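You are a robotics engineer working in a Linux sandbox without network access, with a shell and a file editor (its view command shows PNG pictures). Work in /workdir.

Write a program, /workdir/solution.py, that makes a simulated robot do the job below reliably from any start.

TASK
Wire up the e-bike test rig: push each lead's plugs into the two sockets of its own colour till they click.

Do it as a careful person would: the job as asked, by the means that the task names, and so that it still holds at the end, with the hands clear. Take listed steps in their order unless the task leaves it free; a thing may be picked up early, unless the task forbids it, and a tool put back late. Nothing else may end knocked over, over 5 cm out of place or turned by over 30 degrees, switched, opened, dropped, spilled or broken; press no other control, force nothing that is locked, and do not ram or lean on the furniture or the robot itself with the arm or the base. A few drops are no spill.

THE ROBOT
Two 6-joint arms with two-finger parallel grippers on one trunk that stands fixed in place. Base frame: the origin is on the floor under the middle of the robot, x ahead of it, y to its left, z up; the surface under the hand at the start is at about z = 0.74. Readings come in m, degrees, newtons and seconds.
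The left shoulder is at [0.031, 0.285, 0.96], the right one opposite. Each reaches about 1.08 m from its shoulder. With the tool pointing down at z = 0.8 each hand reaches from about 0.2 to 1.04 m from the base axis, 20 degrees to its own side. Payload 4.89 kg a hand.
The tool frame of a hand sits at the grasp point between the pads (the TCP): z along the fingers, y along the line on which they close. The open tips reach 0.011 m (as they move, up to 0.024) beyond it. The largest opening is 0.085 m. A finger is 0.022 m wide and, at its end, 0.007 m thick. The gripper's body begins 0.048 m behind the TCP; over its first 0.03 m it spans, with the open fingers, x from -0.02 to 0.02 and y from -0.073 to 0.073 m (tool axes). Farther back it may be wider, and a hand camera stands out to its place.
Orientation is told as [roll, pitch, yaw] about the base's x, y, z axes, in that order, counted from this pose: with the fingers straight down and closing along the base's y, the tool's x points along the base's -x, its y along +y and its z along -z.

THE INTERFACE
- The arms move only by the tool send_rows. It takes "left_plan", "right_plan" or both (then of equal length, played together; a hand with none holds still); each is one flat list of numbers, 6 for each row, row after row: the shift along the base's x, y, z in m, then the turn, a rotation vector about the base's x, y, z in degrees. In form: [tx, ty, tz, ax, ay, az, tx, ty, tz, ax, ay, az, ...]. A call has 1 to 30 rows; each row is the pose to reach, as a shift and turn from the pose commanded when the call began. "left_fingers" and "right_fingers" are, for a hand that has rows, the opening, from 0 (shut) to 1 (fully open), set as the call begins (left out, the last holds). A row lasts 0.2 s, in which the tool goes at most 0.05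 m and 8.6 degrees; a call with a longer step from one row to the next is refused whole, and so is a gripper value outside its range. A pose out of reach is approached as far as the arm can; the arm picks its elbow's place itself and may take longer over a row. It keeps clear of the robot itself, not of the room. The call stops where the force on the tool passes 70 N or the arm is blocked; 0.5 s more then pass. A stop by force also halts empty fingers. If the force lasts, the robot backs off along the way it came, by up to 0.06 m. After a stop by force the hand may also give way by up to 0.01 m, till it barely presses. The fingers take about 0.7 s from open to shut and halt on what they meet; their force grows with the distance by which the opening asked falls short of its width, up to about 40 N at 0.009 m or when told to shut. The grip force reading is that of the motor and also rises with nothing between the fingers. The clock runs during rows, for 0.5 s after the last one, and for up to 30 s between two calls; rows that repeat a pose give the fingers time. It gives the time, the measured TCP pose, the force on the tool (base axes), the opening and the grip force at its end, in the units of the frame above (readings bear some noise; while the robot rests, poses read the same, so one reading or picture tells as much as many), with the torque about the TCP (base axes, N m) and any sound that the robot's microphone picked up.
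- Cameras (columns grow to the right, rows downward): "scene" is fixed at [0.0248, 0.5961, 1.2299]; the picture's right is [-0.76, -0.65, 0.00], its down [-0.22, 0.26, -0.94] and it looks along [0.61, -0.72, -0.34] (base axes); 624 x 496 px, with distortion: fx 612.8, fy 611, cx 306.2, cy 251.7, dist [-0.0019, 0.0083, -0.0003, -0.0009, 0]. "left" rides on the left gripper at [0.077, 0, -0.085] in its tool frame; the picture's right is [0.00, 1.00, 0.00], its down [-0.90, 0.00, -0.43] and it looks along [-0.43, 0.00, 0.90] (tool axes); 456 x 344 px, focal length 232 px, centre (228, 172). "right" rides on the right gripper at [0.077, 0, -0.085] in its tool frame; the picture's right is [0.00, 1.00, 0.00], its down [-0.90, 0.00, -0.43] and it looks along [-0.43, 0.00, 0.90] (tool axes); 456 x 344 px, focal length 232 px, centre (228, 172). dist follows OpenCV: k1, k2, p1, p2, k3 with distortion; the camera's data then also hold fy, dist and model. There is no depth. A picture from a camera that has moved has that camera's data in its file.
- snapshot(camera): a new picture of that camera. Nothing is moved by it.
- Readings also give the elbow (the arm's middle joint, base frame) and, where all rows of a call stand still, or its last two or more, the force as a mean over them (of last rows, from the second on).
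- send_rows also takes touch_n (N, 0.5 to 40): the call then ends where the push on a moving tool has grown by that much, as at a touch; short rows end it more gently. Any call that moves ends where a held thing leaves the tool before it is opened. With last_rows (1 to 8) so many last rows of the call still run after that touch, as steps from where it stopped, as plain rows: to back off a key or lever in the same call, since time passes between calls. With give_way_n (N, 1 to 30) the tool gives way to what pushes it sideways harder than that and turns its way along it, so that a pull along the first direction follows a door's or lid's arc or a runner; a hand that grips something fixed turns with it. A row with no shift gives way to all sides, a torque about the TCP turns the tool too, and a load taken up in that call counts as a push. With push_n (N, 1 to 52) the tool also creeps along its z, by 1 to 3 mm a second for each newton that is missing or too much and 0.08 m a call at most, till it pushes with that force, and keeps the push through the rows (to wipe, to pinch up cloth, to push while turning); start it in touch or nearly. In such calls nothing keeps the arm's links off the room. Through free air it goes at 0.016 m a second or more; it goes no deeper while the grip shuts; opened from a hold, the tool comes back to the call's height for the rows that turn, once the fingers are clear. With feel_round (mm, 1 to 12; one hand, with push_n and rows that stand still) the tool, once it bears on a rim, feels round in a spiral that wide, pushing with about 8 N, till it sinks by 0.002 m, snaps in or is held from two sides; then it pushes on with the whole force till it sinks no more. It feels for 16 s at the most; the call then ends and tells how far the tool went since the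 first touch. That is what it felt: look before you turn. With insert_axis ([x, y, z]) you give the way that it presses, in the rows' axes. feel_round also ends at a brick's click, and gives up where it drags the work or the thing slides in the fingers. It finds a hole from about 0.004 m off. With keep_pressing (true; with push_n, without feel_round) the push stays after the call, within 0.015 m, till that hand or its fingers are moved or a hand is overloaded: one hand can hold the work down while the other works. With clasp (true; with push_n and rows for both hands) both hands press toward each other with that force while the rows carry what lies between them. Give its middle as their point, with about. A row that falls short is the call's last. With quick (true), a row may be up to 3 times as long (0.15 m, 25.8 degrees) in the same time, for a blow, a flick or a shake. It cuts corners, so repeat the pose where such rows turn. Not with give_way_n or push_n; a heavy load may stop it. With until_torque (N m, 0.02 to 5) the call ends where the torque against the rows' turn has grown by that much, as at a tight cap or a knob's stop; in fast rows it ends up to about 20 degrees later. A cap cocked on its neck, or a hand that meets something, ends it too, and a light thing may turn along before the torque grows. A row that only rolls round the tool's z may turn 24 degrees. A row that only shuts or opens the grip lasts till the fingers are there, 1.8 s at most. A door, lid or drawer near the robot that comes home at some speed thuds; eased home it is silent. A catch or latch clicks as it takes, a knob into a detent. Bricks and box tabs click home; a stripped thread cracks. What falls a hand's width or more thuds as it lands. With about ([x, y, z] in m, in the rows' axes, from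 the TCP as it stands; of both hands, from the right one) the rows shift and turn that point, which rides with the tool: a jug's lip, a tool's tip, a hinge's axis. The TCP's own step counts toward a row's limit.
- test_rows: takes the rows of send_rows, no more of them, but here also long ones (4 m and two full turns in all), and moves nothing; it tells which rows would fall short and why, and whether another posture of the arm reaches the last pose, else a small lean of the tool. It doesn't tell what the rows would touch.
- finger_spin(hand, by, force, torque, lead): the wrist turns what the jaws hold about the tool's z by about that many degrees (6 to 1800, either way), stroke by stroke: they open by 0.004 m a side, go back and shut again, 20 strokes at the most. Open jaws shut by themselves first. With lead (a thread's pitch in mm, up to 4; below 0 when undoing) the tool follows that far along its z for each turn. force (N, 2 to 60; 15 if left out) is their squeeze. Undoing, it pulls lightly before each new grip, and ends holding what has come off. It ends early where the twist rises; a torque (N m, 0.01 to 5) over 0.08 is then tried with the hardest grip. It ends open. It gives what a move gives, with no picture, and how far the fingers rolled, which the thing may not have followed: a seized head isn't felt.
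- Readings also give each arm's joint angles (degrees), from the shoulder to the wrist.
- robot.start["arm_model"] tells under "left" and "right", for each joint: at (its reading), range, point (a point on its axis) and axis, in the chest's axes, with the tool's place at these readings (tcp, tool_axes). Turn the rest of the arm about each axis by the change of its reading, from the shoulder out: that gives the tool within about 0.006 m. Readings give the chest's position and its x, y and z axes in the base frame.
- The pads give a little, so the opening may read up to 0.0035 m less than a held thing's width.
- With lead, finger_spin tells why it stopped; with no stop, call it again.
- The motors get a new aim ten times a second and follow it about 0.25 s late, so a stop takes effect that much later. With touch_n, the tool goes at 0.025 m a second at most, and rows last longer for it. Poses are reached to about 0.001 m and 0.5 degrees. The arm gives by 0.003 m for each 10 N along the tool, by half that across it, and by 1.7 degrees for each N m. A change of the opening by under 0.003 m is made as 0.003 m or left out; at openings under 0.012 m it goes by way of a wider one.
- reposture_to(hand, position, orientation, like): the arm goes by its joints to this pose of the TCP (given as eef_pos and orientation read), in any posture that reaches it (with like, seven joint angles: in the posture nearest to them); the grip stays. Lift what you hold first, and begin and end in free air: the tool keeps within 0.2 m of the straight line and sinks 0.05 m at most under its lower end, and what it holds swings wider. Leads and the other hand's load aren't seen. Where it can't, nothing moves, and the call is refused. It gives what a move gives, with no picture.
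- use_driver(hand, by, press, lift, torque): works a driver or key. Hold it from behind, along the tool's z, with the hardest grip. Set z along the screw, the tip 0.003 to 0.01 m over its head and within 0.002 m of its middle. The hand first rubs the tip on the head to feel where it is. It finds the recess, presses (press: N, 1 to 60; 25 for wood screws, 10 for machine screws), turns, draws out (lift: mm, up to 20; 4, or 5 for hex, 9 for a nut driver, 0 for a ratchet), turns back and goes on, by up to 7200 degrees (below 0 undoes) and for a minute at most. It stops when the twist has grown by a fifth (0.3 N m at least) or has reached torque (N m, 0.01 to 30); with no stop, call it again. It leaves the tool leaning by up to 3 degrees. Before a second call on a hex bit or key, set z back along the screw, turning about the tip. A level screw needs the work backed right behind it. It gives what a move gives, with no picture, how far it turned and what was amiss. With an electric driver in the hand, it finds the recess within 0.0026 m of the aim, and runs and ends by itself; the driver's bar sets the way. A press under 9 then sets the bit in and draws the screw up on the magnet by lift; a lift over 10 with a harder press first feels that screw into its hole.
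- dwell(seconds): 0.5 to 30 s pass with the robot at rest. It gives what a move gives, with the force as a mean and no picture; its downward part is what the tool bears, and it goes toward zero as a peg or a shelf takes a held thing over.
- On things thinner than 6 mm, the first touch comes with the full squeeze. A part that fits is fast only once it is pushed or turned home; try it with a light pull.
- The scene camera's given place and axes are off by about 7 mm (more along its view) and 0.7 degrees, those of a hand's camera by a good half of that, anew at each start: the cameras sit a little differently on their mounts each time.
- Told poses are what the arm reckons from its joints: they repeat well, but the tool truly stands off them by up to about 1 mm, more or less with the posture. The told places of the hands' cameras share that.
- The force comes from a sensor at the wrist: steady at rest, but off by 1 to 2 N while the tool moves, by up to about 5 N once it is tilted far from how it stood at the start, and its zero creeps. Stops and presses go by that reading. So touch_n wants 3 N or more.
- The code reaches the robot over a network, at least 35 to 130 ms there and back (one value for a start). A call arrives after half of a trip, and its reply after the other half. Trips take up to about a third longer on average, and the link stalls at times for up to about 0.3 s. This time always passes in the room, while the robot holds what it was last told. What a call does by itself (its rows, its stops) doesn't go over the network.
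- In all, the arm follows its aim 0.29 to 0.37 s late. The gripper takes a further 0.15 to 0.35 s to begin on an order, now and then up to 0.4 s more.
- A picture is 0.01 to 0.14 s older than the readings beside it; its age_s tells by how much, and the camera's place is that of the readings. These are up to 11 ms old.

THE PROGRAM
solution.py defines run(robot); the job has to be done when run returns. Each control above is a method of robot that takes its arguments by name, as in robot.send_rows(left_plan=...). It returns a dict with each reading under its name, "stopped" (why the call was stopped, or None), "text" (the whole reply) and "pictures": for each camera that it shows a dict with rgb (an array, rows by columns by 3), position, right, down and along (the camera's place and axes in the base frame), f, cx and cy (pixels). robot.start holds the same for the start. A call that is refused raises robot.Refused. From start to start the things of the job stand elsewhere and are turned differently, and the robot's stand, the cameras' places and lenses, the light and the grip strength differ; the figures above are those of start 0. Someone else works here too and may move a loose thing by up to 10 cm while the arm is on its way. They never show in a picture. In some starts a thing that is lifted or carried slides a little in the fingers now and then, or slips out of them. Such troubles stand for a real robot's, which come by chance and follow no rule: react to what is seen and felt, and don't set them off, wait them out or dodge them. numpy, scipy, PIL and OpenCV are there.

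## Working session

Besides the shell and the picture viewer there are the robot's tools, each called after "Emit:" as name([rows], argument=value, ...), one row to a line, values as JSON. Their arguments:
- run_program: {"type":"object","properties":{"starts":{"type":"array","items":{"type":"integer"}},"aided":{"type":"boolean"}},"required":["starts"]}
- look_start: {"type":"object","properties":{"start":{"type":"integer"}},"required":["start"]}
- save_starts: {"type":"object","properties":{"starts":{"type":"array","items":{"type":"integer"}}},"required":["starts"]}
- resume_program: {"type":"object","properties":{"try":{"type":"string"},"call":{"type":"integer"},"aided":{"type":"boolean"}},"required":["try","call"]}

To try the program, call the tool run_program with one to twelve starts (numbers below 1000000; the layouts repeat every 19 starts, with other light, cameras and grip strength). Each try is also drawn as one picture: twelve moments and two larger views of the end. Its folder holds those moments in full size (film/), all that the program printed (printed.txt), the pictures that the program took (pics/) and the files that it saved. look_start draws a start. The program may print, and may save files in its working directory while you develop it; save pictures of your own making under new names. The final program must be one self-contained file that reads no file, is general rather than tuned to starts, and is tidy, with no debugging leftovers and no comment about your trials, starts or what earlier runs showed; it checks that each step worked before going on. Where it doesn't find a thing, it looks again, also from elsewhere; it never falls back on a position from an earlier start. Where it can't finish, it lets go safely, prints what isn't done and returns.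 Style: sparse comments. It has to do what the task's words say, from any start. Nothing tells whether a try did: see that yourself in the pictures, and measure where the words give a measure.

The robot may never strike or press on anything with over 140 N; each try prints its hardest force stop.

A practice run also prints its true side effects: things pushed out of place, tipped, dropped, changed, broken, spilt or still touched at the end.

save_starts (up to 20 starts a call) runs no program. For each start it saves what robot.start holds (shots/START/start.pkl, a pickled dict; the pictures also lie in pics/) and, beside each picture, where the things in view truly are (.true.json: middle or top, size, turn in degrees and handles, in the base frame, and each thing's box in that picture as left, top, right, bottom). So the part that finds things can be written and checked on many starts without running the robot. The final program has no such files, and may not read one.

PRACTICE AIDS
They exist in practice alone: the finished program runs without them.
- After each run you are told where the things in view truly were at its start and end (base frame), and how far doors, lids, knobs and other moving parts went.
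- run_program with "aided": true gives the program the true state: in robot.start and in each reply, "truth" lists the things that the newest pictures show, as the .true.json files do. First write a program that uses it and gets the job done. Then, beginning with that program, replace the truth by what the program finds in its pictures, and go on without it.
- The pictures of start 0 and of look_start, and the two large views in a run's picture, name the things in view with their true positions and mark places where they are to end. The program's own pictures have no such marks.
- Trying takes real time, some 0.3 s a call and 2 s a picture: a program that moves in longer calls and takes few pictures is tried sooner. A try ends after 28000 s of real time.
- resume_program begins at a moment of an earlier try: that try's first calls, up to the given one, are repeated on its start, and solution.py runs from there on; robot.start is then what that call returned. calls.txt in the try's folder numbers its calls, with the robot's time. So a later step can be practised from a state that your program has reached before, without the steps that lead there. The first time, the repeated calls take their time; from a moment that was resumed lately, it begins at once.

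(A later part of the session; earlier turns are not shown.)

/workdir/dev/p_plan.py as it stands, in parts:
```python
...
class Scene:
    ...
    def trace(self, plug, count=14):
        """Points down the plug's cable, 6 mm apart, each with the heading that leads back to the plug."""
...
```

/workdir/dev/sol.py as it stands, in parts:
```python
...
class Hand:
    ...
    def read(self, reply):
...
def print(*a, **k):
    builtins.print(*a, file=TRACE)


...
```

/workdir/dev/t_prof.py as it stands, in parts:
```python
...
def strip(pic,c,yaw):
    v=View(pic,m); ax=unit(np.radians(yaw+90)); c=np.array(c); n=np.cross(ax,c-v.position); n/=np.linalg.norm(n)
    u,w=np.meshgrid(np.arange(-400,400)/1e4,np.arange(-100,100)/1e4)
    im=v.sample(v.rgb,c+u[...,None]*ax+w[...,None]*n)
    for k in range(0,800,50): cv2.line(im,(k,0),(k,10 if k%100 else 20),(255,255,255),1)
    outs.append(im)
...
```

Emit:
run_program(starts=[7,8,9,10,11,12,13,14,15,16,17,18], aided=true)

```text
start 7: the program ran to its end; ended at 673 s after 372 calls; force stops 0; side effects: none; picture: runs/014_start7/film.png
truly, at the start (base frame, m): red lead middle [0.826, 0.308, 0.743]; red plug middle [0.89, 0.235, 0.746], turned -152.0 degrees; red plug middle [0.853, 0.215, 0.746], turned -152.0 degrees; purple lead middle [0.712, 0.248, 0.743]; purple plug middle [0.797, 0.201, 0.746], turned -131.0 degrees; purple plug middle [0.769, 0.17, 0.746], turned -131.0 degrees; green lead middle [0.594, 0.094, 0.743]; green plug middle [0.675, 0.042, 0.746], turned -135.0 degrees; green plug middle [0.646, 0.012, 0.746], turned -135.0 degrees; blue lead middle [0.662, 0.146, 0.743]; blue plug middle [0.756, 0.121, 0.746], turned -118.0 degrees; blue plug middle [0.737, 0.084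, 0.746], turned -118.0 degrees; white lead middle [0.492, 0.074, 0.743]; white plug middle [0.549, -0.004, 0.746], turned -156.0 degrees; white plug middle [0.511, -0.021, 0.746], turned -156.0 degrees; yellow lead middle [0.437, -0.007, 0.743]
truly, at the end (base frame, m): red lead middle [0.794, 0.21, 0.771]; red plug middle [0.925, 0.234, 0.78], turned -134.0 degrees; red plug middle [0.777, 0.086, 0.78], turned -135.0 degrees; purple lead middle [0.766, 0.186, 0.766]; purple plug middle [0.876, 0.185, 0.78], turned -135.0 degrees; purple plug middle [0.754, 0.063, 0.78], turned -136.0 degrees; green lead middle [0.708, 0.137, 0.771]; green plug middle [0.826, 0.135, 0.78], turned -135.0 degrees; green plug middle [0.709, 0.018, 0.78], turned -135.0 degrees; blue lead middle [0.613, 0.041, 0.764]; blue plug middle [0.731, 0.04, 0.78], turned -134.0 degrees; blue plug middle [0.614, -0.077, 0.78], turned -136.0 degrees; white lead middle [0.57, -0.003, 0.764]; white plug middle [0.686, -0.005, 0.779], turned -134.0 degrees; white plug middle [0.565, -0.125, 0.78], turned -138.0 degrees; yellow lead middle [0.536, -0.048, 0.771]
#91 call 372 t673 real 1643 seated 12
All twelve plugs are in.

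start 8: the program ran to its end; ended at 576 s after 332 calls; force stops 0; side effects: none; picture: runs/014_start8/film.png
truly, at the start (base frame, m): red lead middle [0.896, 0.258, 0.742]; red plug middle [0.899, 0.16, 0.746], turned 169.0 degrees; red plug middle [0.858, 0.168, 0.746], turned 169.0 degrees; purple lead middle [0.749, 0.138, 0.743]; purple plug middle [0.808, 0.061, 0.746], turned -155.0 degrees; purple plug middle [0.77, 0.043, 0.746], turned -155.0 degrees; green lead middle [0.577, 0.181, 0.743]; green plug middle [0.619, 0.093, 0.746], turned -167.0 degrees; green plug middle [0.578, 0.084, 0.746], turned -167.0 degrees; blue lead middle [0.667, 0.197, 0.743]; blue plug middle [0.711, 0.11, 0.746], turned -166.0 degrees; blue plug middle [0.671, 0.099, 0.746], turned -166.0 degrees; white lead middle [0.473, 0.123, 0.743]; white plug middle [0.529, 0.044, 0.746], turned -157.0 degrees; white plug middle [0.491, 0.027, 0.746], turned -157.0 degrees; yellow lead middle [0.377, 0.257, 0.742]
truly, at the end (base frame, m): red lead middle [0.81, 0.087, 0.771]; red plug middle [0.92, 0.011, 0.78], turned -179.0 degrees; red plug middle [0.71, 0.011, 0.78], turned 180.0 degrees; purple lead middle [0.773, 0.09, 0.765]; purple plug middle [0.85, 0.011, 0.78], turned -180.0 degrees; purple plug middle [0.678, 0.011, 0.78], turned 179.0 degrees; green lead middle [0.698, 0.096, 0.769]; green plug middle [0.78, 0.011, 0.78], turned -179.0 degrees; green plug middle [0.614, 0.011, 0.78], turned 179.0 degrees; blue lead middle [0.564, 0.097, 0.77]; blue plug middle [0.646, 0.011, 0.78], turned 180.0 degrees; blue plug middle [0.48, 0.011, 0.78], turned 180.0 degrees; white lead middle [0.498, 0.093, 0.763]; white plug middle [0.582,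 0.011, 0.78], turned -180.0 degrees; white plug middle [0.41, 0.011, 0.779], turned 179.0 degrees; yellow lead middle [0.445, 0.087, 0.768]
#79 call 332 t576 real 1397 seated 12
All twelve plugs are in.

start 9: the program ran to its end; ended at 1118 s after 614 calls; force stops 0; side effects: none; picture: runs/014_start9/film.png
truly, at the start (base frame, m): red lead middle [0.791, 0.226, 0.743]; red plug middle [0.88, 0.187, 0.746], turned -126.0 degrees; red plug middle [0.855, 0.153, 0.746], turned -126.0 degrees; purple lead middle [0.713, 0.201, 0.743]; purple plug middle [0.773, 0.125, 0.746], turned -154.0 degrees; purple plug middle [0.735, 0.107, 0.746], turned -154.0 degrees; green lead middle [0.555, 0.023, 0.743]; green plug middle [0.636, -0.031, 0.746], turned -136.0 degrees; green plug middle [0.606, -0.06, 0.746], turned -136.0 degrees; blue lead middle [0.632, 0.101, 0.743]; blue plug middle [0.697, 0.029, 0.746], turned -150.0 degrees; blue plug middle [0.661, 0.009, 0.746], turned -150.0 degrees; white lead middle [0.51, -0.05, 0.743]; white plug middle [0.574, -0.123, 0.746], turned -151.0 degrees; white plug middle [0.538, -0.143, 0.746], turned -151.0 degrees; yellow lead middle [0.345, -0.05, 0.741]
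truly, at the end (base frame, m): red lead middle [0.796, 0.142, 0.771]; red plug middle [0.925, 0.163, 0.78], turned -134.0 degrees; red plug middle [0.777, 0.015, 0.78], turned -135.0 degrees; purple lead middle [0.752, 0.108, 0.764]; purple plug middle [0.875, 0.114, 0.78], turned -132.0 degrees; purple plug middle [0.754, -0.007, 0.78], turned -136.0 degrees; green lead middle [0.709, 0.066, 0.764]; green plug middle [0.826, 0.064, 0.78], turned -134.0 degrees; green plug middle [0.709, -0.053, 0.78], turned -136.0 degrees; blue lead middle [0.613, -0.027, 0.769]; blue plug middle [0.731, -0.03, 0.779], turned -136.0 degrees; blue plug middle [0.614, -0.147, 0.78], turned -136.0 degrees; white lead middle [0.567, -0.078, 0.763]; white plug middle [0.686, -0.075, 0.779], turned -135.0 degrees; white plug middle [0.565, -0.197, 0.78], turned -136.0 degrees; yellow lead middle [0.536, -0.119, 0.768]
#170 call 614 t1118 real 2626 seated 12
All twelve plugs are in.

start 10: the program ran to its end; ended at 696 s after 364 calls; force stops 0; side effects: none; picture: runs/014_start10/film.png
truly, at the start (base frame, m): red lead middle [0.851, 0.235, 0.743]; red plug middle [0.903, 0.153, 0.746], turned -160.0 degrees; red plug middle [0.864, 0.139, 0.746], turned -160.0 degrees; purple lead middle [0.768, 0.164, 0.745]; purple plug middle [0.799, 0.071, 0.746], turned -172.0 degrees; purple plug middle [0.755, 0.069, 0.747], turned -176.0 degrees; green lead middle [0.544, 0.189, 0.743]; green plug middle [0.614, 0.122, 0.746], turned -146.0 degrees; green plug middle [0.579, 0.099, 0.746], turned -146.0 degrees; blue lead middle [0.739, 0.145, 0.743]; blue plug middle [0.71, 0.05, 0.746], turned 150.0 degrees; blue plug middle [0.67, 0.078, 0.746],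 turned 150.0 degrees; white lead middle [0.443, 0.141, 0.743]; white plug middle [0.46, 0.049, 0.746], turned -175.0 degrees; white plug middle [0.418, 0.045, 0.746], turned -175.0 degrees; yellow lead middle [0.345, 0.206, 0.743]
truly, at the end (base frame, m): red lead middle [0.816, 0.087, 0.768]; red plug middle [0.92, 0.011, 0.78], turned -179.0 degrees; red plug middle [0.71, 0.011, 0.78], turned 180.0 degrees; purple lead middle [0.758, 0.088, 0.76]; purple plug middle [0.851, 0.012, 0.78], turned 178.0 degrees; purple plug middle [0.678, 0.011, 0.78], turned 180.0 degrees; green lead middle [0.696, 0.096, 0.77]; green plug middle [0.78, 0.011, 0.78], turned -180.0 degrees; green plug middle [0.614, 0.012, 0.779], turned -180.0 degrees; blue lead middle [0.562, 0.096, 0.767]; blue plug middle [0.646, 0.011, 0.78], turned -179.0 degrees; blue plug middle [0.48, 0.011, 0.78], turned 179.0 degrees; white lead middle [0.5, 0.093, 0.764]; white plug middle [0.582, 0.011, 0.78], turned -179.0 degrees; white plug middle [0.41, 0.011, 0.78], turned 179.0 degrees; yellow lead middle [0.445, 0.087, 0.769]
#91 call 364 t696 real 1647 seated 12
All twelve plugs are in.

start 11: the program ran to its end; ended at 911 s after 512 calls; force stops 0; side effects: none; picture: runs/014_start11/film.png
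truly, at the start (base frame, m): red lead middle [0.876, 0.094, 0.743]; red plug middle [0.875, -0.004, 0.746], turned 167.0 degrees; red plug middle [0.834, 0.006, 0.746], turned 167.0 degrees; purple lead middle [0.743, 0.133, 0.743]; purple plug middle [0.746, 0.036, 0.746], turned 169.0 degrees; purple plug middle [0.705, 0.044, 0.746], turned 169.0 degrees; green lead middle [0.509, 0.126, 0.744]; green plug middle [0.56, 0.046, 0.746], turned -162.0 degrees; green plug middle [0.521, 0.027, 0.747], turned -164.0 degrees; blue lead middle [0.643, 0.087, 0.743]; blue plug middle [0.657, -0.009, 0.746], turned 176.0 degrees; blue plug middle [0.615, -0.006, 0.746], turned 176.0 degrees; white lead middle [0.471, 0.12, 0.745]; white plug middle [0.441, 0.025, 0.746], turned 152.0 degrees; white plug middle [0.401, 0.052, 0.746], turned 147.0 degrees; yellow lead middle [0.282, 0.168, 0.743]
truly, at the end (base frame, m): red lead middle [0.766, 0.036, 0.767]; red plug middle [0.87, -0.039, 0.78], turned 180.0 degrees; red plug middle [0.66, -0.039, 0.78], turned 179.0 degrees; purple lead middle [0.711, 0.043, 0.76]; purple plug middle [0.8, -0.039, 0.78], turned -179.0 degrees; purple plug middle [0.628, -0.039, 0.78], turned 179.0 degrees; green lead middle [0.622, 0.031, 0.769]; green plug middle [0.73, -0.039, 0.78], turned -179.0 degrees; green plug middle [0.563, -0.039, 0.78], turned -178.0 degrees; blue lead middle [0.513, 0.048, 0.77]; blue plug middle [0.595, -0.038, 0.78], turned -177.0 degrees; blue plug middle [0.43, -0.039, 0.78], turned 179.0 degrees; white lead middle [0.463, 0.039, 0.77]; white plug middle [0.532, -0.039, 0.78], turned 179.0 degrees; white plug middle [0.36, -0.039, 0.78], turned 179.0 degrees; yellow lead middle [0.395, 0.038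, 0.775]
#133 call 512 t910 real 2267 seated 12
All twelve plugs are in.

start 12: the program ran to its end; ended at 625 s after 357 calls; force stops 0; side effects: none; picture: runs/014_start12/film.png
truly, at the start (base frame, m): red lead middle [0.803, 0.312, 0.743]; red plug middle [0.889, 0.267, 0.746], turned -130.0 degrees; red plug middle [0.862, 0.235, 0.746], turned -130.0 degrees; purple lead middle [0.67, 0.283, 0.744]; purple plug middle [0.753, 0.235, 0.746], turned -133.0 degrees; purple plug middle [0.727, 0.204, 0.747], turned -133.0 degrees; green lead middle [0.535, 0.067, 0.743]; green plug middle [0.632, 0.062, 0.746], turned -106.0 degrees; green plug middle [0.62, 0.021, 0.746], turned -106.0 degrees; blue lead middle [0.717, 0.195, 0.743]; blue plug middle [0.794, 0.135, 0.746], turned -141.0 degrees; blue plug middle [0.761, 0.108, 0.746], turned -140.0 degrees; white lead middle [0.484, -0.02, 0.743]; white plug middle [0.573, -0.059, 0.746], turned -126.0 degrees; white plug middle [0.548, -0.093, 0.746], turned -126.0 degrees; yellow lead middle [0.371, -0.018, 0.743]
truly, at the end (base frame, m): red lead middle [0.798, 0.214, 0.768]; red plug middle [0.925, 0.234, 0.78], turned -134.0 degrees; red plug middle [0.777, 0.086, 0.78], turned -135.0 degrees; purple lead middle [0.757, 0.182, 0.763]; purple plug middle [0.876, 0.185, 0.78], turned -134.0 degrees; purple plug middle [0.754, 0.063, 0.78], turned -135.0 degrees; green lead middle [0.708, 0.137, 0.77]; green plug middle [0.826, 0.135, 0.78], turned -135.0 degrees; green plug middle [0.709, 0.018, 0.78], turned -135.0 degrees; blue lead middle [0.613, 0.042, 0.766]; blue plug middle [0.731, 0.04, 0.78], turned -134.0 degrees; blue plug middle [0.614, -0.077, 0.78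], turned -136.0 degrees; white lead middle [0.567, -0.007, 0.768]; white plug middle [0.686, -0.005, 0.78], turned -134.0 degrees; white plug middle [0.565, -0.126, 0.78], turned -135.0 degrees; yellow lead middle [0.537, -0.048, 0.77]
#85 call 357 t624 real 1564 seated 12
All twelve plugs are in.

start 13: the program ran to its end; ended at 1011 s after 655 calls; force stops 0; side effects: none; picture: runs/014_start13/film.png
truly, at the start (base frame, m): red lead middle [0.889, 0.103, 0.743]; red plug middle [0.938, 0.019, 0.746], turned -162.0 degrees; red plug middle [0.898, 0.007, 0.746], turned -162.0 degrees; purple lead middle [0.807, 0.074, 0.743]; purple plug middle [0.829, -0.023, 0.746], turned -178.0 degrees; purple plug middle [0.789, -0.019, 0.746], turned -178.0 degrees; green lead middle [0.621, 0.084, 0.744]; green plug middle [0.618, -0.007, 0.746], turned 175.0 degrees; green plug middle [0.576, -0.004, 0.746], turned 175.0 degrees; blue lead middle [0.74, 0.073, 0.743]; blue plug middle [0.744, -0.022, 0.746], turned 171.0 degrees; blue plug middle [0.706, -0.019, 0.746], turned 170.0 degrees; white lead middle [0.644, 0.16, 0.743]; white plug middle [0.671, 0.067, 0.746], turned -176.0 degrees; white plug middle [0.629, 0.064, 0.746], turned -177.0 degrees; yellow lead middle [0.515, 0.076, 0.743]
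truly, at the end (base frame, m): red lead middle [0.969, 0.068, 0.757]; red plug middle [0.97, -0.039, 0.78], turned 179.0 degrees; red plug middle [0.897, 0.003, 0.747], turned 152.0 degrees; purple lead middle [0.817, 0.045, 0.769]; purple plug middle [0.9, -0.039, 0.78], turned 180.0 degrees; purple plug middle [0.728, -0.039, 0.78], turned 179.0 degrees; green lead middle [0.754, 0.045, 0.772]; green plug middle [0.83, -0.039, 0.78], turned -179.0 degrees; green plug middle [0.664, -0.039, 0.78], turned 179.0 degrees; blue lead middle [0.612, 0.046, 0.766]; blue plug middle [0.696, -0.039, 0.78], turned -180.0 degrees; blue plug middle [0.53, -0.039, 0.78], turned 180.0 degrees; white lead middle [0.54, 0.043, 0.765]; white plug middle [0.631, -0.038, 0.781], turned -178.0 degrees; white plug middle [0.46, -0.039, 0.78], turned 180.0 degrees; yellow lead middle [0.495, 0.036, 0.765]
#239 call 655 t1011 real 2070 seated 11
Not plugged in: red

start 14: the program ran to its end; ended at 631 s after 359 calls; force stops 0; side effects: none; picture: runs/014_start14/film.png
truly, at the start (base frame, m): red lead middle [0.921, 0.185, 0.743]; red plug middle [0.931, 0.088, 0.746], turned 173.0 degrees; red plug middle [0.889, 0.093, 0.746], turned 173.0 degrees; purple lead middle [0.797, 0.154, 0.743]; purple plug middle [0.796, 0.057, 0.746], turned 166.0 degrees; purple plug middle [0.755, 0.066, 0.746], turned 166.0 degrees; green lead middle [0.555, 0.153, 0.743]; green plug middle [0.618, 0.079, 0.746], turned -152.0 degrees; green plug middle [0.581, 0.059, 0.746], turned -152.0 degrees; blue lead middle [0.715, 0.15, 0.743]; blue plug middle [0.706, 0.053, 0.746], turned 162.0 degrees; blue plug middle [0.666, 0.066, 0.746], turned 162.0 degrees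; white lead middle [0.531, 0.188, 0.745]; white plug middle [0.509, 0.092, 0.747], turned 156.0 degrees; white plug middle [0.469, 0.113, 0.746], turned 153.0 degrees; yellow lead middle [0.428, 0.185, 0.743]
truly, at the end (base frame, m): red lead middle [0.816, 0.087, 0.77]; red plug middle [0.92, 0.012, 0.781], turned -180.0 degrees; red plug middle [0.71, 0.011, 0.78], turned 179.0 degrees; purple lead middle [0.764, 0.095, 0.765]; purple plug middle [0.85, 0.011, 0.78], turned -179.0 degrees; purple plug middle [0.678, 0.011, 0.78], turned 180.0 degrees; green lead middle [0.697, 0.096, 0.769]; green plug middle [0.78, 0.011, 0.78], turned -179.0 degrees; green plug middle [0.614, 0.011, 0.78], turned 180.0 degrees; blue lead middle [0.565, 0.097, 0.769]; blue plug middle [0.646, 0.011, 0.78], turned -179.0 degrees; blue plug middle [0.48, 0.011, 0.78], turned 179.0 degrees; white lead middle [0.495, 0.094, 0.768]; white plug middle [0.582, 0.011, 0.78], turned -179.0 degrees; white plug middle [0.41, 0.012, 0.781], turned 179.0 degrees; yellow lead middle [0.446, 0.087, 0.769]
#85 call 359 t631 real 1481 seated 12
All twelve plugs are in.

start 15: the program ran to its end; ended at 844 s after 475 calls; force stops 0; side effects: none; picture: runs/014_start15/film.png
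truly, at the start (base frame, m): red lead middle [0.861, 0.024, 0.743]; red plug middle [0.911, -0.06, 0.746], turned -162.0 degrees; red plug middle [0.871, -0.072, 0.746], turned -162.0 degrees; purple lead middle [0.748, 0.085, 0.743]; purple plug middle [0.81, 0.01, 0.746], turned -153.0 degrees; purple plug middle [0.773, -0.009, 0.746], turned -153.0 degrees; green lead middle [0.629, 0.095, 0.743]; green plug middle [0.614, -0.001, 0.746], turned 159.0 degrees; green plug middle [0.575, 0.014, 0.746], turned 159.0 degrees; blue lead middle [0.694, 0.018, 0.743]; blue plug middle [0.691, -0.079, 0.746], turned 166.0 degrees; blue plug middle [0.65, -0.069, 0.746], turned 166.0 degrees; white lead middle [0.488, 0.116, 0.744]; white plug middle [0.486, 0.018, 0.747], turned 168.0 degrees; white plug middle [0.446, 0.029, 0.746], turned 166.0 degrees; yellow lead middle [0.493, 0.019, 0.743]
truly, at the end (base frame, m): red lead middle [0.816, -0.012, 0.773]; red plug middle [0.92, -0.089, 0.78], turned -179.0 degrees; red plug middle [0.71, -0.089, 0.78], turned 179.0 degrees; purple lead middle [0.764, -0.005, 0.765]; purple plug middle [0.85, -0.089, 0.78], turned -179.0 degrees; purple plug middle [0.678, -0.089, 0.78], turned 180.0 degrees; green lead middle [0.697, -0.004, 0.766]; green plug middle [0.78, -0.089, 0.78], turned -179.0 degrees; green plug middle [0.614, -0.089, 0.78], turned 180.0 degrees; blue lead middle [0.563, -0.003, 0.769]; blue plug middle [0.646, -0.089, 0.78], turned -180.0 degrees; blue plug middle [0.48, -0.089, 0.78], turned 179.0 degrees; white lead middle [0.496, -0.005, 0.77]; white plug middle [0.582, -0.089, 0.78], turned -180.0 degrees; white plug middle [0.41, -0.089, 0.78], turned -180.0 degrees; yellow lead middle [0.445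, -0.014, 0.766]
#121 call 475 t844 real 2022 seated 12
All twelve plugs are in.

start 16: the program ran to its end; ended at 673 s after 375 calls; force stops 0; side effects: none; picture: runs/014_start16/film.png
truly, at the start (base frame, m): red lead middle [0.892, 0.106, 0.743]; red plug middle [0.881, 0.009, 0.746], turned 161.0 degrees; red plug middle [0.842, 0.023, 0.746], turned 161.0 degrees; purple lead middle [0.727, 0.178, 0.743]; purple plug middle [0.752, 0.084, 0.746], turned -177.0 degrees; purple plug middle [0.71, 0.082, 0.746], turned -177.0 degrees; green lead middle [0.535, 0.12, 0.743]; green plug middle [0.528, 0.023, 0.746], turned 164.0 degrees; green plug middle [0.488, 0.035, 0.746], turned 164.0 degrees; blue lead middle [0.649, 0.119, 0.743]; blue plug middle [0.647, 0.021, 0.746], turned 166.0 degrees; blue plug middle [0.606, 0.031, 0.746], turned 166.0 degrees; white lead middle [0.453, 0.164, 0.743]; white plug middle [0.44, 0.068, 0.746], turned 159.0 degrees; white plug middle [0.4, 0.083, 0.746], turned 159.0 degrees; yellow lead middle [0.332, 0.108, 0.743]
truly, at the end (base frame, m): red lead middle [0.766, 0.037, 0.769]; red plug middle [0.87, -0.039, 0.78], turned -179.0 degrees; red plug middle [0.66, -0.039, 0.78], turned 179.0 degrees; purple lead middle [0.714, 0.044, 0.765]; purple plug middle [0.8, -0.039, 0.78], turned -180.0 degrees; purple plug middle [0.628, -0.039, 0.78], turned 180.0 degrees; green lead middle [0.647, 0.046, 0.768]; green plug middle [0.73, -0.039, 0.78], turned -179.0 degrees; green plug middle [0.564, -0.039, 0.78], turned 179.0 degrees; blue lead middle [0.514, 0.047, 0.77]; blue plug middle [0.596, -0.039, 0.78], turned 179.0 degrees; blue plug middle [0.43, -0.039, 0.78], turned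 179.0 degrees; white lead middle [0.446, 0.044, 0.764]; white plug middle [0.532, -0.039, 0.78], turned -180.0 degrees; white plug middle [0.36, -0.039, 0.78], turned 179.0 degrees; yellow lead middle [0.394, 0.037, 0.768]
#91 call 375 t673 real 1600 seated 12
All twelve plugs are in.

start 17: the program ran to its end; ended at 1280 s after 698 calls; force stops 0; side effects: none; picture: runs/014_start17/film.png
truly, at the start (base frame, m): red lead middle [0.827, 0.117, 0.743]; red plug middle [0.866, 0.028, 0.746], turned -169.0 degrees; red plug middle [0.825, 0.02, 0.746], turned -169.0 degrees; purple lead middle [0.699, 0.187, 0.743]; purple plug middle [0.722, 0.093, 0.746], turned -179.0 degrees; purple plug middle [0.68, 0.092, 0.746], turned -179.0 degrees; green lead middle [0.552, 0.068, 0.743]; green plug middle [0.531, -0.027, 0.746], turned 155.0 degrees; green plug middle [0.493, -0.009, 0.746], turned 155.0 degrees; blue lead middle [0.647, 0.079, 0.743]; blue plug middle [0.656, -0.019, 0.746], turned 169.0 degrees; blue plug middle [0.615, -0.011, 0.746], turned 169.0 degrees; white lead middle [0.402, 0.13, 0.743]; white plug middle [0.42, 0.043, 0.746], turned -165.0 degrees; white plug middle [0.379, 0.033, 0.746], turned -165.0 degrees; yellow lead middle [0.374, 0.193, 0.743]
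truly, at the end (base frame, m): red lead middle [0.763, 0.038, 0.771]; red plug middle [0.87, -0.039, 0.78], turned -179.0 degrees; red plug middle [0.66, -0.039, 0.78], turned 179.0 degrees; purple lead middle [0.713, 0.046, 0.768]; purple plug middle [0.8, -0.039, 0.78], turned -179.0 degrees; purple plug middle [0.628, -0.039, 0.78], turned 180.0 degrees; green lead middle [0.647, 0.045, 0.764]; green plug middle [0.73, -0.039, 0.78], turned 180.0 degrees; green plug middle [0.564, -0.039, 0.78], turned 179.0 degrees; blue lead middle [0.512, 0.046, 0.765]; blue plug middle [0.596, -0.039, 0.78], turned -179.0 degrees; blue plug middle [0.43, -0.039, 0.78], turned 179.0 degrees; white lead middle [0.456, 0.04, 0.766]; white plug middle [0.532, -0.039, 0.78], turned -180.0 degrees; white plug middle [0.36, -0.039, 0.78], turned -179.0 degrees; yellow lead middle [0.396, 0.037, 0.77]
#199 call 698 t1280 real 2896 seated 12
All twelve plugs are in.

start 18: the program ran to its end; ended at 1010 s after 569 calls; force stops 0; side effects: none; picture: runs/014_start18/film.png
truly, at the start (base frame, m): red lead middle [0.74, 0.286, 0.743]; red plug middle [0.819, 0.229, 0.746], turned -139.0 degrees; red plug middle [0.788, 0.201, 0.746], turned -139.0 degrees; purple lead middle [0.751, 0.136, 0.743]; purple plug middle [0.847, 0.12, 0.746], turned -112.0 degrees; purple plug middle [0.831, 0.081, 0.746], turned -112.0 degrees; green lead middle [0.614, 0.009, 0.743]; green plug middle [0.667, -0.072, 0.746], turned -159.0 degrees; green plug middle [0.628, -0.087, 0.746], turned -159.0 degrees; blue lead middle [0.65, 0.111, 0.743]; blue plug middle [0.744, 0.088, 0.746], turned -117.0 degrees; blue plug middle [0.725, 0.05, 0.746], turned -117.0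 degrees; white lead middle [0.487, -0.077, 0.743]; white plug middle [0.58, -0.104, 0.746], turned -119.0 degrees; white plug middle [0.56, -0.141, 0.746], turned -119.0 degrees; yellow lead middle [0.439, -0.154, 0.743]
truly, at the end (base frame, m): red lead middle [0.799, 0.143, 0.766]; red plug middle [0.925, 0.164, 0.78], turned -135.0 degrees; red plug middle [0.777, 0.015, 0.78], turned -136.0 degrees; purple lead middle [0.757, 0.11, 0.76]; purple plug middle [0.876, 0.114, 0.78], turned -135.0 degrees; purple plug middle [0.754, -0.007, 0.78], turned -135.0 degrees; green lead middle [0.701, 0.038, 0.766]; green plug middle [0.826, 0.064, 0.78], turned -134.0 degrees; green plug middle [0.709, -0.053, 0.78], turned -135.0 degrees; blue lead middle [0.612, -0.031, 0.763]; blue plug middle [0.732, -0.03, 0.779], turned -135.0 degrees; blue plug middle [0.614, -0.147, 0.78], turned -135.0 degrees; white lead middle [0.586, -0.069, 0.765]; white plug middle [0.686, -0.075, 0.78], turned -136.0 degrees; white plug middle [0.565, -0.197, 0.78], turned -136.0 degrees; yellow lead middle [0.536, -0.118, 0.77]
#119 call 569 t1010 real 2460 seated 12
All twelve plugs are in.
```

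```bash
cd /workdir/dev; cat > odd.py <<'E'
import sys,re,glob
# print only the irregular rounds of traces
for pat in sys.argv[1:]:
  for f in sorted(glob.glob(f'/workdir/runs/{pat}/trace.txt'),key=lambda f:int(re.search(r'start(\d+)',f).group(1))):
    print('=====',f.split('/')[-2])
    for b in open(f).read().split('\n#')[1:]:
        L=b.splitlines()
        if not re.search(r'!!|shift|MISS|LOST|GONE|fail|not taken|feel|Traceback|miss',b) and (b.count('push')==b.count('snap') or 'again' in b and ' to ' not in b): continue
        out=[re.sub(r' call \d+ t\d+ real \d+ seated',' n',L[0])]
        for l in L[1:]:
            l=l.strip()
            if l.startswith('short') or 'held' in l or l.startswith('INJECT'):
                if l.startswith('short') and not re.search(r'width (1[23]|[34])\.',l): out.append(l)
                continue
            l=re.sub(r' \[[a-z]-?\d.*?\]','',l); l=re.sub(r' err.*','',l); l=re.sub(r'grip at \[.*?\] r6 face -?\d+','',l) if l.startswith('body') else l
            l=re.sub(r'\s+',' ',l).replace('. ',' ').replace('.]',']').replace(' entry None','').replace(' exit [-0 0]','').replace(' exit [0 0]','').replace(' low 0.6','')
            if l.startswith('feel'): l=l[:60]
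            out.append(l[:170])
        print('#'+'; '.join(out))
E
python odd.py '014_start[789]' '014_start1[012]'
```

```text
===== 014_start7
#36 n 6; pur(176,83,7 3/0 0.97) to 220; body 0.0 r lean 15 open 25 cost 0.0; push | 24.8 32N; push | 16.5 10N snap | 15.7 18N
#55 n 9; yel(-225,38,8 17/0 0.92) to -80; body 5.1 lean 35 open 19 entry [-20 -8] exit [-10 -10] cost 5.1; !! t449 touch F [-4.3, -1.8, -0.2]; not taken, short 9.5
#61 n 9; yel(-225,38,8 18/0 0.92) to -80; body 3.6 lean 35 open 25 entry [-12 -4] exit [-10 -10] cost 3.6; shift cost 3.0 to [-0.267 0.076 0.024] turn -9 lift 20 grip at [-238 79 2] r2 face 18 lean 0 open 17 exit [ -0 -20] cost 2.0
#73 n 10; gre(-23,57,7 0/0 0.96) to 150; body 8.0 b lean 15 open 19 cost 0.2; shift cost 6.8 to [0.001 0.195 0.026] turn 18 lift 28 grip at [-19 148 2] r2 face -5 lean 15 open 17 exit [-0 50] cost 4.5; short 0.1 width 2.9
===== 014_start8
#12 n 2; pur(178,66,7 25/0 0.98) to 220; body 0.0 r lean 15 open 25 cost 0.0; push | 25.1 24N; push | 21.0 8N | 20.3 14N | 17.2 14N snap | 15.8 19N
#61 n 10; blu(40,104,6 15/0 1.00) to -150; body 8.0 g lean 15 open 25 entry [8 8] exit [10 10] cost 2.3; shift cost 4.6 to [-0.019 0.172 0.026] turn -21 lift 21 grip at [ 28 151 2] r2 face 15 lean 15 open 17 exit [-30 -40] cost 2.8
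===== 014_start9
#0 n 0; pur(155,96,7 -19/0 0.96) to 220; body 0.0 lean 15 open 25 cost 0.0; push | 24.4 28N; push | 15.4 14N | 14.9 21N | 14.7 31N
#19 n 3; red(223,39,7 -20/0 0.93) to 80; body 5.0 lean 35 open 25 entry [-20 8] exit [-10 10] cost 5.0; !! t188 touch F [1.9, 2.5, -2.0]; not taken, short 7.6
#25 n 3; red(223,39,7 -20/0 0.94) to 80; body 3.6 lean 35 open 19 entry [-12 4] exit [-10 10] cost 3.6; shift cost 3.0 to [0.267 0.076 0.024] turn 11 lift 20 grip at [238 79 2] r2 face -21 lean 0 open 17 exit [-0 20] cost 2.0
#31 n 3; red(259,25,8 -1/2 0.93) to 80; body 8.0 None grip None; shift cost 3.1 to [0.268 0.091 0.024] turn -9 lift 20 grip at [260 67 2] r2 face -2 lean 0 open 17 cost 1.7
#37 n 3; red(250,25,7 -4/0 0.95) to 80; body 8.0 None grip None; shift cost 3.7 to [0.27 0.103 0.024] turn -5 lift 22 grip at [255 79 2] r2 face -5 lean 0 open 17 cost 2.2
#49 n 4; gre(-24,108,8 -66/-4 0.96) to -16; body 8.0 lean 15 open 19 cost 11.3; shift cost 5.8 to [0.026 0.077 0.021] turn 25 lift 20 grip at [ 15 125 8] r2 face -68 lean 30 open 11 low 0.8 cost 2.5; !! t373 touch F [0.5, -0.1, -0.1]
#97 n 11; red(248,25,7 -6/2 0.95) to 80; body 8.0 None grip None; shift cost 4.3 to [0.272 0.115 0.024] turn -4 lift 24 grip at [256 91 2] r2 face -8 lean 0 open 17 cost 2.7
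#103 n 11; red(245,25,7 -7/0 0.95) to 80; body 8.0 None grip None; shift cost 4.8 to [0.274 0.126 0.024] turn -2 lift 26 grip at [257 103 2] r2 face -9 lean 0 open 17 cost 3.1
#109 n 11; red(248,25,8 -5/0 0.95) to 80; body 1.4 lean 25 open 19 cost 1.4; shift cost 5.4 to [0.277 0.138 0.024] turn -4 lift 28 grip at [258 115 2] r2 face -7 lean 0 open 17 cost 3.6
#115 n 11; red(241,28,8 -10/0 0.95) to 80; body 8.0 None grip None; shift cost 3.1 to [0.267 0.091 0.024] turn 1 lift 20 grip at [249 70 2] r2 face -11 lean 0 open 17 cost 1.7
#121 n 11; red(251,24,7 -3/0 0.94) to 80; body 8.0 None grip None; shift cost 5.9 to [0.28 0.15 0.024] turn -6 lift 29 grip at [261 126 2] r2 face -7 lean 0 open 17 cost 4.1
#127 n 11; red(242,29,8 -9/0 0.94) to 80; body 8.0 None grip None; shift cost 7.0 to [0.283 0.161 0.024] turn -0 lift 31 grip at [265 141 2] r2 face -13 lean 0 open 17 cost 4.6
#133 n 11; red(244,32,7 -10/0 0.95) to 80; body 1.2 lean 35 open 19 cost 1.2; shift cost 8.3 to [0.261 0.113 0.024] turn -2 lift 21 grip at [253 80 2] r2 face -11 lean 0 open 17 cost 6.5
#139 n 11; red(227,37,7 -22/0 0.93) to 80; body 3.3 lean 35 open 25 entry [-12 -0] exit [-10 0] cost 3.3; shift cost 8.0 to [0.268 0.088 0.024] turn 13 lift 22 grip at [246 88 2] r2 face -20 lean 0 open 17 exit [-0 20] cost 7.0
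#145 n 11; red(260,24,7 -1/1 0.94) to 80; body 8.0 None grip None; shift cost 7.6 to [0.267 0.091 0.024] turn -9 lift 20 grip at [261 67 2] r2 face -0 lean 0 open 17 cost 6.2
#151 n 11; red(254,27,7 -3/0 0.94) to 80; body 8.0 None grip None; shift cost 10.8 to [0.274 0.15 0.024] turn -9 lift 29 grip at [263 129 2] r2 face -6 lean 0 open 17 cost 8.6
#157 n 11; red(242,34,7 -12/0 0.94) to 80; body 1.0 lean 35 open 19 cost 1.0; shift cost 7.2 to [0.278 0.183 0.024] turn -1 lift 32 grip at [269 151 2] r2 face -13 lean 0 open 17 cost 4.8
#163 n 11; red(197,131,6 -69/0 0.95) to 80; body 0.0 lean 15 open 25 cost 0.0; push | 25.7 34N; push | 21.5 12N | 18.8 13N | 16.6 15N snap | 16.3 26N
===== 014_start10
#30 n 5; blu(29,71,6 51/-1 0.97) to 16; body 8.0 w lean 15 open 25 cost 0.0; shift cost 7.2 to [0.005 0.065 0.024] turn -7 lift 14 grip at [29 71 6] r6 face 51 lean 0 open 25 cost 5.0
#36 n 5; blu(5,66,9 45/-10 0.97) to 16; body 8.0 w lean 15 open 25 low 1.6 cost 0.0; shift cost 6.9 to [-0.06 0.123 0.021] turn -7 lift 29 grip at [-62 135 16] r2 face 43 lean 15 open 17 low 8.3 exit [ -0 -10] cost 4.1; !! t312 touch F [0.1, 0.0, 2.3]
#48 n 6; pur(169,75,7 8/0 0.95) to 220; body 0.0 lean 15 open 25 cost 0.0; push | 25.1 23N; push | 16.1 9N | 16.0 16N | 15.9 23N | 15.8 30N
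#73 n 10; gre(-39,113,6 21/-2 0.89) to 150; body 8.0 b lean 25 open 19 entry [16 -8] exit [ 10 -10] cost 14.7; shift cost 4.2 to [-0.034 0.182 0.026] turn 18 lift 23 grip at [-60 169 2] r2 face 21 lean 15 open 17 exit [-10 30] cost 3.0; short 0.3 width 2.7
===== 014_start11
#24 n 4; pur(166,91,7 -11/0 0.96) to 220; body 0.0 lean 15 open 25 cost 0.0; push | 25.5 25N; push | 20.9 9N | 20.1 15N | 17.2 14N snap | 15.9 19N
#43 n 7; red(229,74,6 52/-1 0.97) to 290; body 8.0 p lean 15 open 19 entry [ 4 12] exit [-0 10] cost 2.9; shift cost 9.0 to [0.226 0.105 0.027] turn -5 lift 14 grip at [229 74 6] r6 face 52 lean 15 open 19 entry [ 4 12] exit [-0 10] cost 8.0
#49 n 7; red(228,101,6 61/-1 0.98) to 290; body 8.0 p lean 15 open 25 cost 0.0; shift cost 6.4 to [0.238 0.118 0.024] turn -21 lift 14 grip at [228 101 6] r6 face 61 lean 0 open 25 cost 5.0
#73 n 10; gre(-6,101,7 66/0 0.69) to 150; body 8.0 bw lean 15 open 19 entry [20 16] exit [10 20] cost 17.0; shift cost 20.4 to [-0.031 0.118 0.024] turn 4 lift 43 grip at [-62 125 2] r2 face 66 lean 0 open 11 entry [-4 -0] cost 11.2
#79 n 10; gre(8,85,11 77/-14 0.83) to -16; body 8.0 b lean 15 open 19 low 6.0 entry [20 16] exit [20 20] cost 15.0; shift cost 8.7 to [-0.054 0.103 0.019] turn -36 lift 41 grip at [-33 93 19] r2 face 78 lean 0 open 17 low 11.3 cost 3.9; short -0.1 width 2.9; !! t622 touch F [-0.1, -0.8, 0.9]
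#91 n 11; gre(44,108,7 60/-1 0.94) to 150; body 8.0 b lean 15 open 25 cost 0.0; shift cost 7.3 to [0.031 0.115 0.024] turn -29 lift 14 grip at [ 44 108 7] r6 face 60 lean 0 open 25 exit [-10 0] cost 5.2
#97 n 11; gre(41,108,7 61/-2 0.94) to 150; body 7.0 bw lean 15 open 25 cost 0.0; shift cost 10.6 to [0.003 0.151 0.024] turn -29 lift 20 grip at [ 3 128 2] r2 face 65 lean 0 open 11 entry [ 4 -0] exit [-0 10] cost 8.2; !! t726 touch F [-0.2, -0.8, 1.6]; not taken, short 3.7
#103 n 11; gre(39,107,7 60/-1 0.94) to 150; body 6.0 bw lean 15 open 25 cost 0.0; shift cost 11.9 to [-0.005 0.159 0.024] turn -29 lift 22 grip at [-10 131 2] r2 face 66 lean 0 open 11 entry [8 8] exit [-0 10] cost 9.3; !! t758 touch F [0.3, -0.5, 0.7]; not taken, short 3.7
#109 n 11; gre(38,100,7 59/-2 0.94) to 150; body 5.0 bw lean 15 open 25 cost 0.0; shift cost 13.5 to [-0.013 0.162 0.024] turn -29 lift 24 grip at [-21 130 2] r2 face 66 lean 0 open 11 entry [12 16] exit [-0 30] cost 10.9; !! t788 touch F [0.7, -0.6, 0.4]; not taken, short 4.2
#115 n 11; gre(38,96,7 59/-1 0.94) to 150; body 4.2 b lean 15 open 25 exit [-10 0] cost 0.2; shift cost 11.8 to [0.025 0.103 0.024] turn -29 lift 14 grip at [38 96 7] r6 face 59 lean 0 open 25 exit [-10 0] cost 9.7
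#121 n 11; gre(36,97,7 55/-1 0.94) to 150; body 3.0 bw lean 15 open 25 cost 0.0; shift cost 14.3 to [-0.016 0.174 0.024] turn -29 lift 26 grip at [-32 136 2] r2 face 64 lean 0 open 11 entry [ 8 16] exit [-10 20] cost 11.6
===== 014_start12
#24 n 4; pur(165,133,6 42/0 0.98) to 220; body 0.0 lean 15 open 25 cost 0.0; push | 24.3 29N; push | 19.3 10N | 16.7 12N | 15.1 19N snap | 14.9 27N
#55 n 9; red(232,82,6 56/0 0.99) to 290; body 8.0 p lean 15 open 19 entry [4 8] exit [-0 10] cost 2.1; shift cost 7.8 to [0.24 0.108 0.024] turn -6 lift 14 grip at [232 82 6] r6 face 56 lean 0 open 19 entry [4 4] cost 6.9
#67 n 10; gre(-44,100,6 26/0 0.97) to 150; body 8.0 b lean 15 open 19 entry [-0 -0] cost 1.2; shift cost 5.2 to [-0.042 0.18 0.026] turn 25 lift 25 grip at [-75 165 2] r2 face 24 lean 15 open 17 exit [-10 40] cost 3.6
```

```bash
cd /workdir/dev; ls; wc -l p_*.py; cat p_base.py
```

```text
b2.py
bench.pkl
bench.py
build.py
cal.pkl
e1.py
e2.py
e3.py
e4.py
e5.py
e6.py
e7.py
e8.py
inj.py
lib0.py
lib1.py
loc.py
logmont.py
mkbench.py
mkresume.py
mont.py
odd.py
p_base.py
p_dbg.py
p_hand.py
p_job.py
p_plan.py
p_plug.py
p_ring.py
rect.py
resume.py
scene.py
slides.py
sol.py
t_cal.py
t_col.py
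t_g.py
t_plan.py
t_plug.py
t_prof.py
t_rig.py
t_scene.py
t_seat.py
t_so.py
t_so2.py
t_so3.py
tri.py
v1
  120 p_base.py
  115 p_dbg.py
  113 p_hand.py
  329 p_job.py
  372 p_plan.py
  268 p_plug.py
   67 p_ring.py
 1384 total
import functools
import itertools

import cv2
import numpy as np
from scipy.optimize import least_squares
from scipy.spatial import cKDTree
from scipy.spatial.distance import cdist
from scipy.spatial.transform import Rotation

UP = np.array([0.0, 0.0, 1.0])
COLOURS = ["red", "purple", "blue", "green", "white", "yellow"]
HUES = {"red": (358, 14), "purple": (268, 22), "blue": (216, 18), "green": (135, 35), "yellow": (51, 9)}

# Places along the rig's face, from the controller's middle: (on the controller, on the part's own box).
SOCKETS = {"red": (0.080, 0.290), "purple": (0.048, 0.220), "blue": (0.016, -0.150),
           "green": (-0.016, 0.150), "white": (-0.048, -0.220), "yellow": (-0.080, -0.290)}
BENCH_Z = 0.74
SOCKET_HEIGHT = 0.040
RING_OUTER, RING_INNER = 0.0135, 0.0072


def unit(angle):
    return np.array([np.cos(angle), np.sin(angle), 0.0])


def wrap(angle):
    return (angle + np.pi) % (2 * np.pi) - np.pi


class View:
    """A picture with its camera; mount is a correction (shift, turn) in the camera's own axes."""

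    def __init__(self, picture, mount=np.zeros(6)):
        self.picture = picture
        self.rgb = np.asarray(picture["rgb"])
        told = np.column_stack([picture["right"], picture["down"], picture["along"]])
        self.position = np.asarray(picture["position"]) + told @ mount[:3]
        self.axes = told @ Rotation.from_rotvec(mount[3:]).as_matrix()
        self.focal = np.array([picture["f"], picture.get("fy", picture["f"])])
        self.centre = np.array([picture["cx"], picture["cy"]]) - 0.5
        self.dist = picture.get("dist")

    def project(self, points):
        local = (points - self.position) @ self.axes
        xy = local[..., :2] / np.maximum(local[..., 2:], 1e-3)
        if self.dist is not None:
            k1, k2, p1, p2, k3 = self.dist
            x, y = xy[..., 0], xy[..., 1]
            r2 = np.minimum(x * x + y * y, 2.0)
            gain = 1 + r2 * (k1 + r2 * (k2 + r2 * k3))
            xy = np.stack([x * gain + 2 * p1 * x * y + p2 * (r2 + 2 * x * x),
                           y * gain + 2 * p2 * x * y + p1 * (r2 + 2 * y * y)], -1)
        return xy * self.focal + self.centre

    def sample(self, image, points):
        return sample(image, self.project(points))


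def sample(image, pixels):
    """The image's values at pixels (column, row), 0 outside it."""
    grid = np.clip(pixels, -9, 9999).astype(np.float32).reshape(-1, 2)
    rows = np.resize(grid, (len(grid) // 256 + 1, 256, 2))
    values = cv2.remap(image, rows, None, cv2.INTER_LINEAR).reshape((-1,) + image.shape[2:])
    return values[:len(grid)].reshape(pixels.shape[:-1] + image.shape[2:])


class Rig:
    """The rig's frame: s along the sockets' face, d out of it, h above the bench."""

    def __init__(self, x, y, yaw, bench=BENCH_Z):
        self.yaw, self.bench = yaw, bench
        self.origin = np.array([x, y, bench])
        self.axes = np.array([unit(yaw), unit(yaw + np.pi / 2), UP])
        self.inward = yaw - np.pi / 2

    def at(self, s, d, h):
        return self.origin + np.stack(np.broadcast_arrays(s, d, h), -1) @ self.axes

    def local(self, points):
        return (points - self.origin) @ self.axes.T


def hue_maps(rgb):
    hue, saturation, value = cv2.split(cv2.cvtColor(rgb.astype(np.float32) / 255, cv2.COLOR_RGB2HSV))
    maps = {}
    for colour, (middle, spread) in HUES.items():
        off = (hue - middle + 180) % 360 - 180
        floor = 0.5 if colour == "yellow" else 0.2
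        maps[colour] = (np.exp(-0.5 * (off / spread) ** 2) * np.clip((saturation - floor) / 0.2, 0, 1)
                        * np.clip((value - 0.08) / 0.1, 0, 1)).astype(np.float32)
    return maps


def search_rig(view):
    """The rig's pose that lays its row of coloured rings best over the picture, and how well it fits."""
    maps = hue_maps(view.rgb)
    step = 0.004
    xs, ys = np.arange(0.0, 1.3, step), np.arange(-0.7, 0.7, step)
    grid = np.stack(np.broadcast_arrays(xs[None], ys[:, None], BENCH_Z + SOCKET_HEIGHT), -1)
    best = (0.0, None)
    for sector in np.radians(np.arange(-45, 106, 30)):
        on = [0.0103 * (np.cos(a) * unit(sector) + np.sin(a) * UP) for a in np.arange(8) * np.pi / 4]
        off = [0.019 * UP, -0.019 * UP, 0 * UP]
        pixels = [view.project(grid + offset) for offset in on + off]
        rings = {}
        for colour, image in maps.items():
            values = np.array([sample(image, p) for p in pixels])
            ring = np.clip(values[:8].mean(0) - values[8:].mean(0), 0, 1)
            rings[colour] = cv2.GaussianBlur(cv2.dilate(ring, np.ones((3, 3))), (0, 0), 0.8)
        for yaw in sector + np.radians(np.arange(-15, 15, 0.75)):
            total = 0
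            for colour, ring in rings.items():
                for s in SOCKETS[colour]:
                    shift = np.column_stack([np.eye(2), -s * unit(yaw)[:2] / step])
                    total = total + cv2.warpAffine(ring, shift, ring.shape[::-1])
            row, column = np.unravel_index(total.argmax(), total.shape)
            if total[row, column] / 10 > best[0]:
                best = (total[row, column] / 10, Rig(xs[column], ys[row], yaw))
    return best
```

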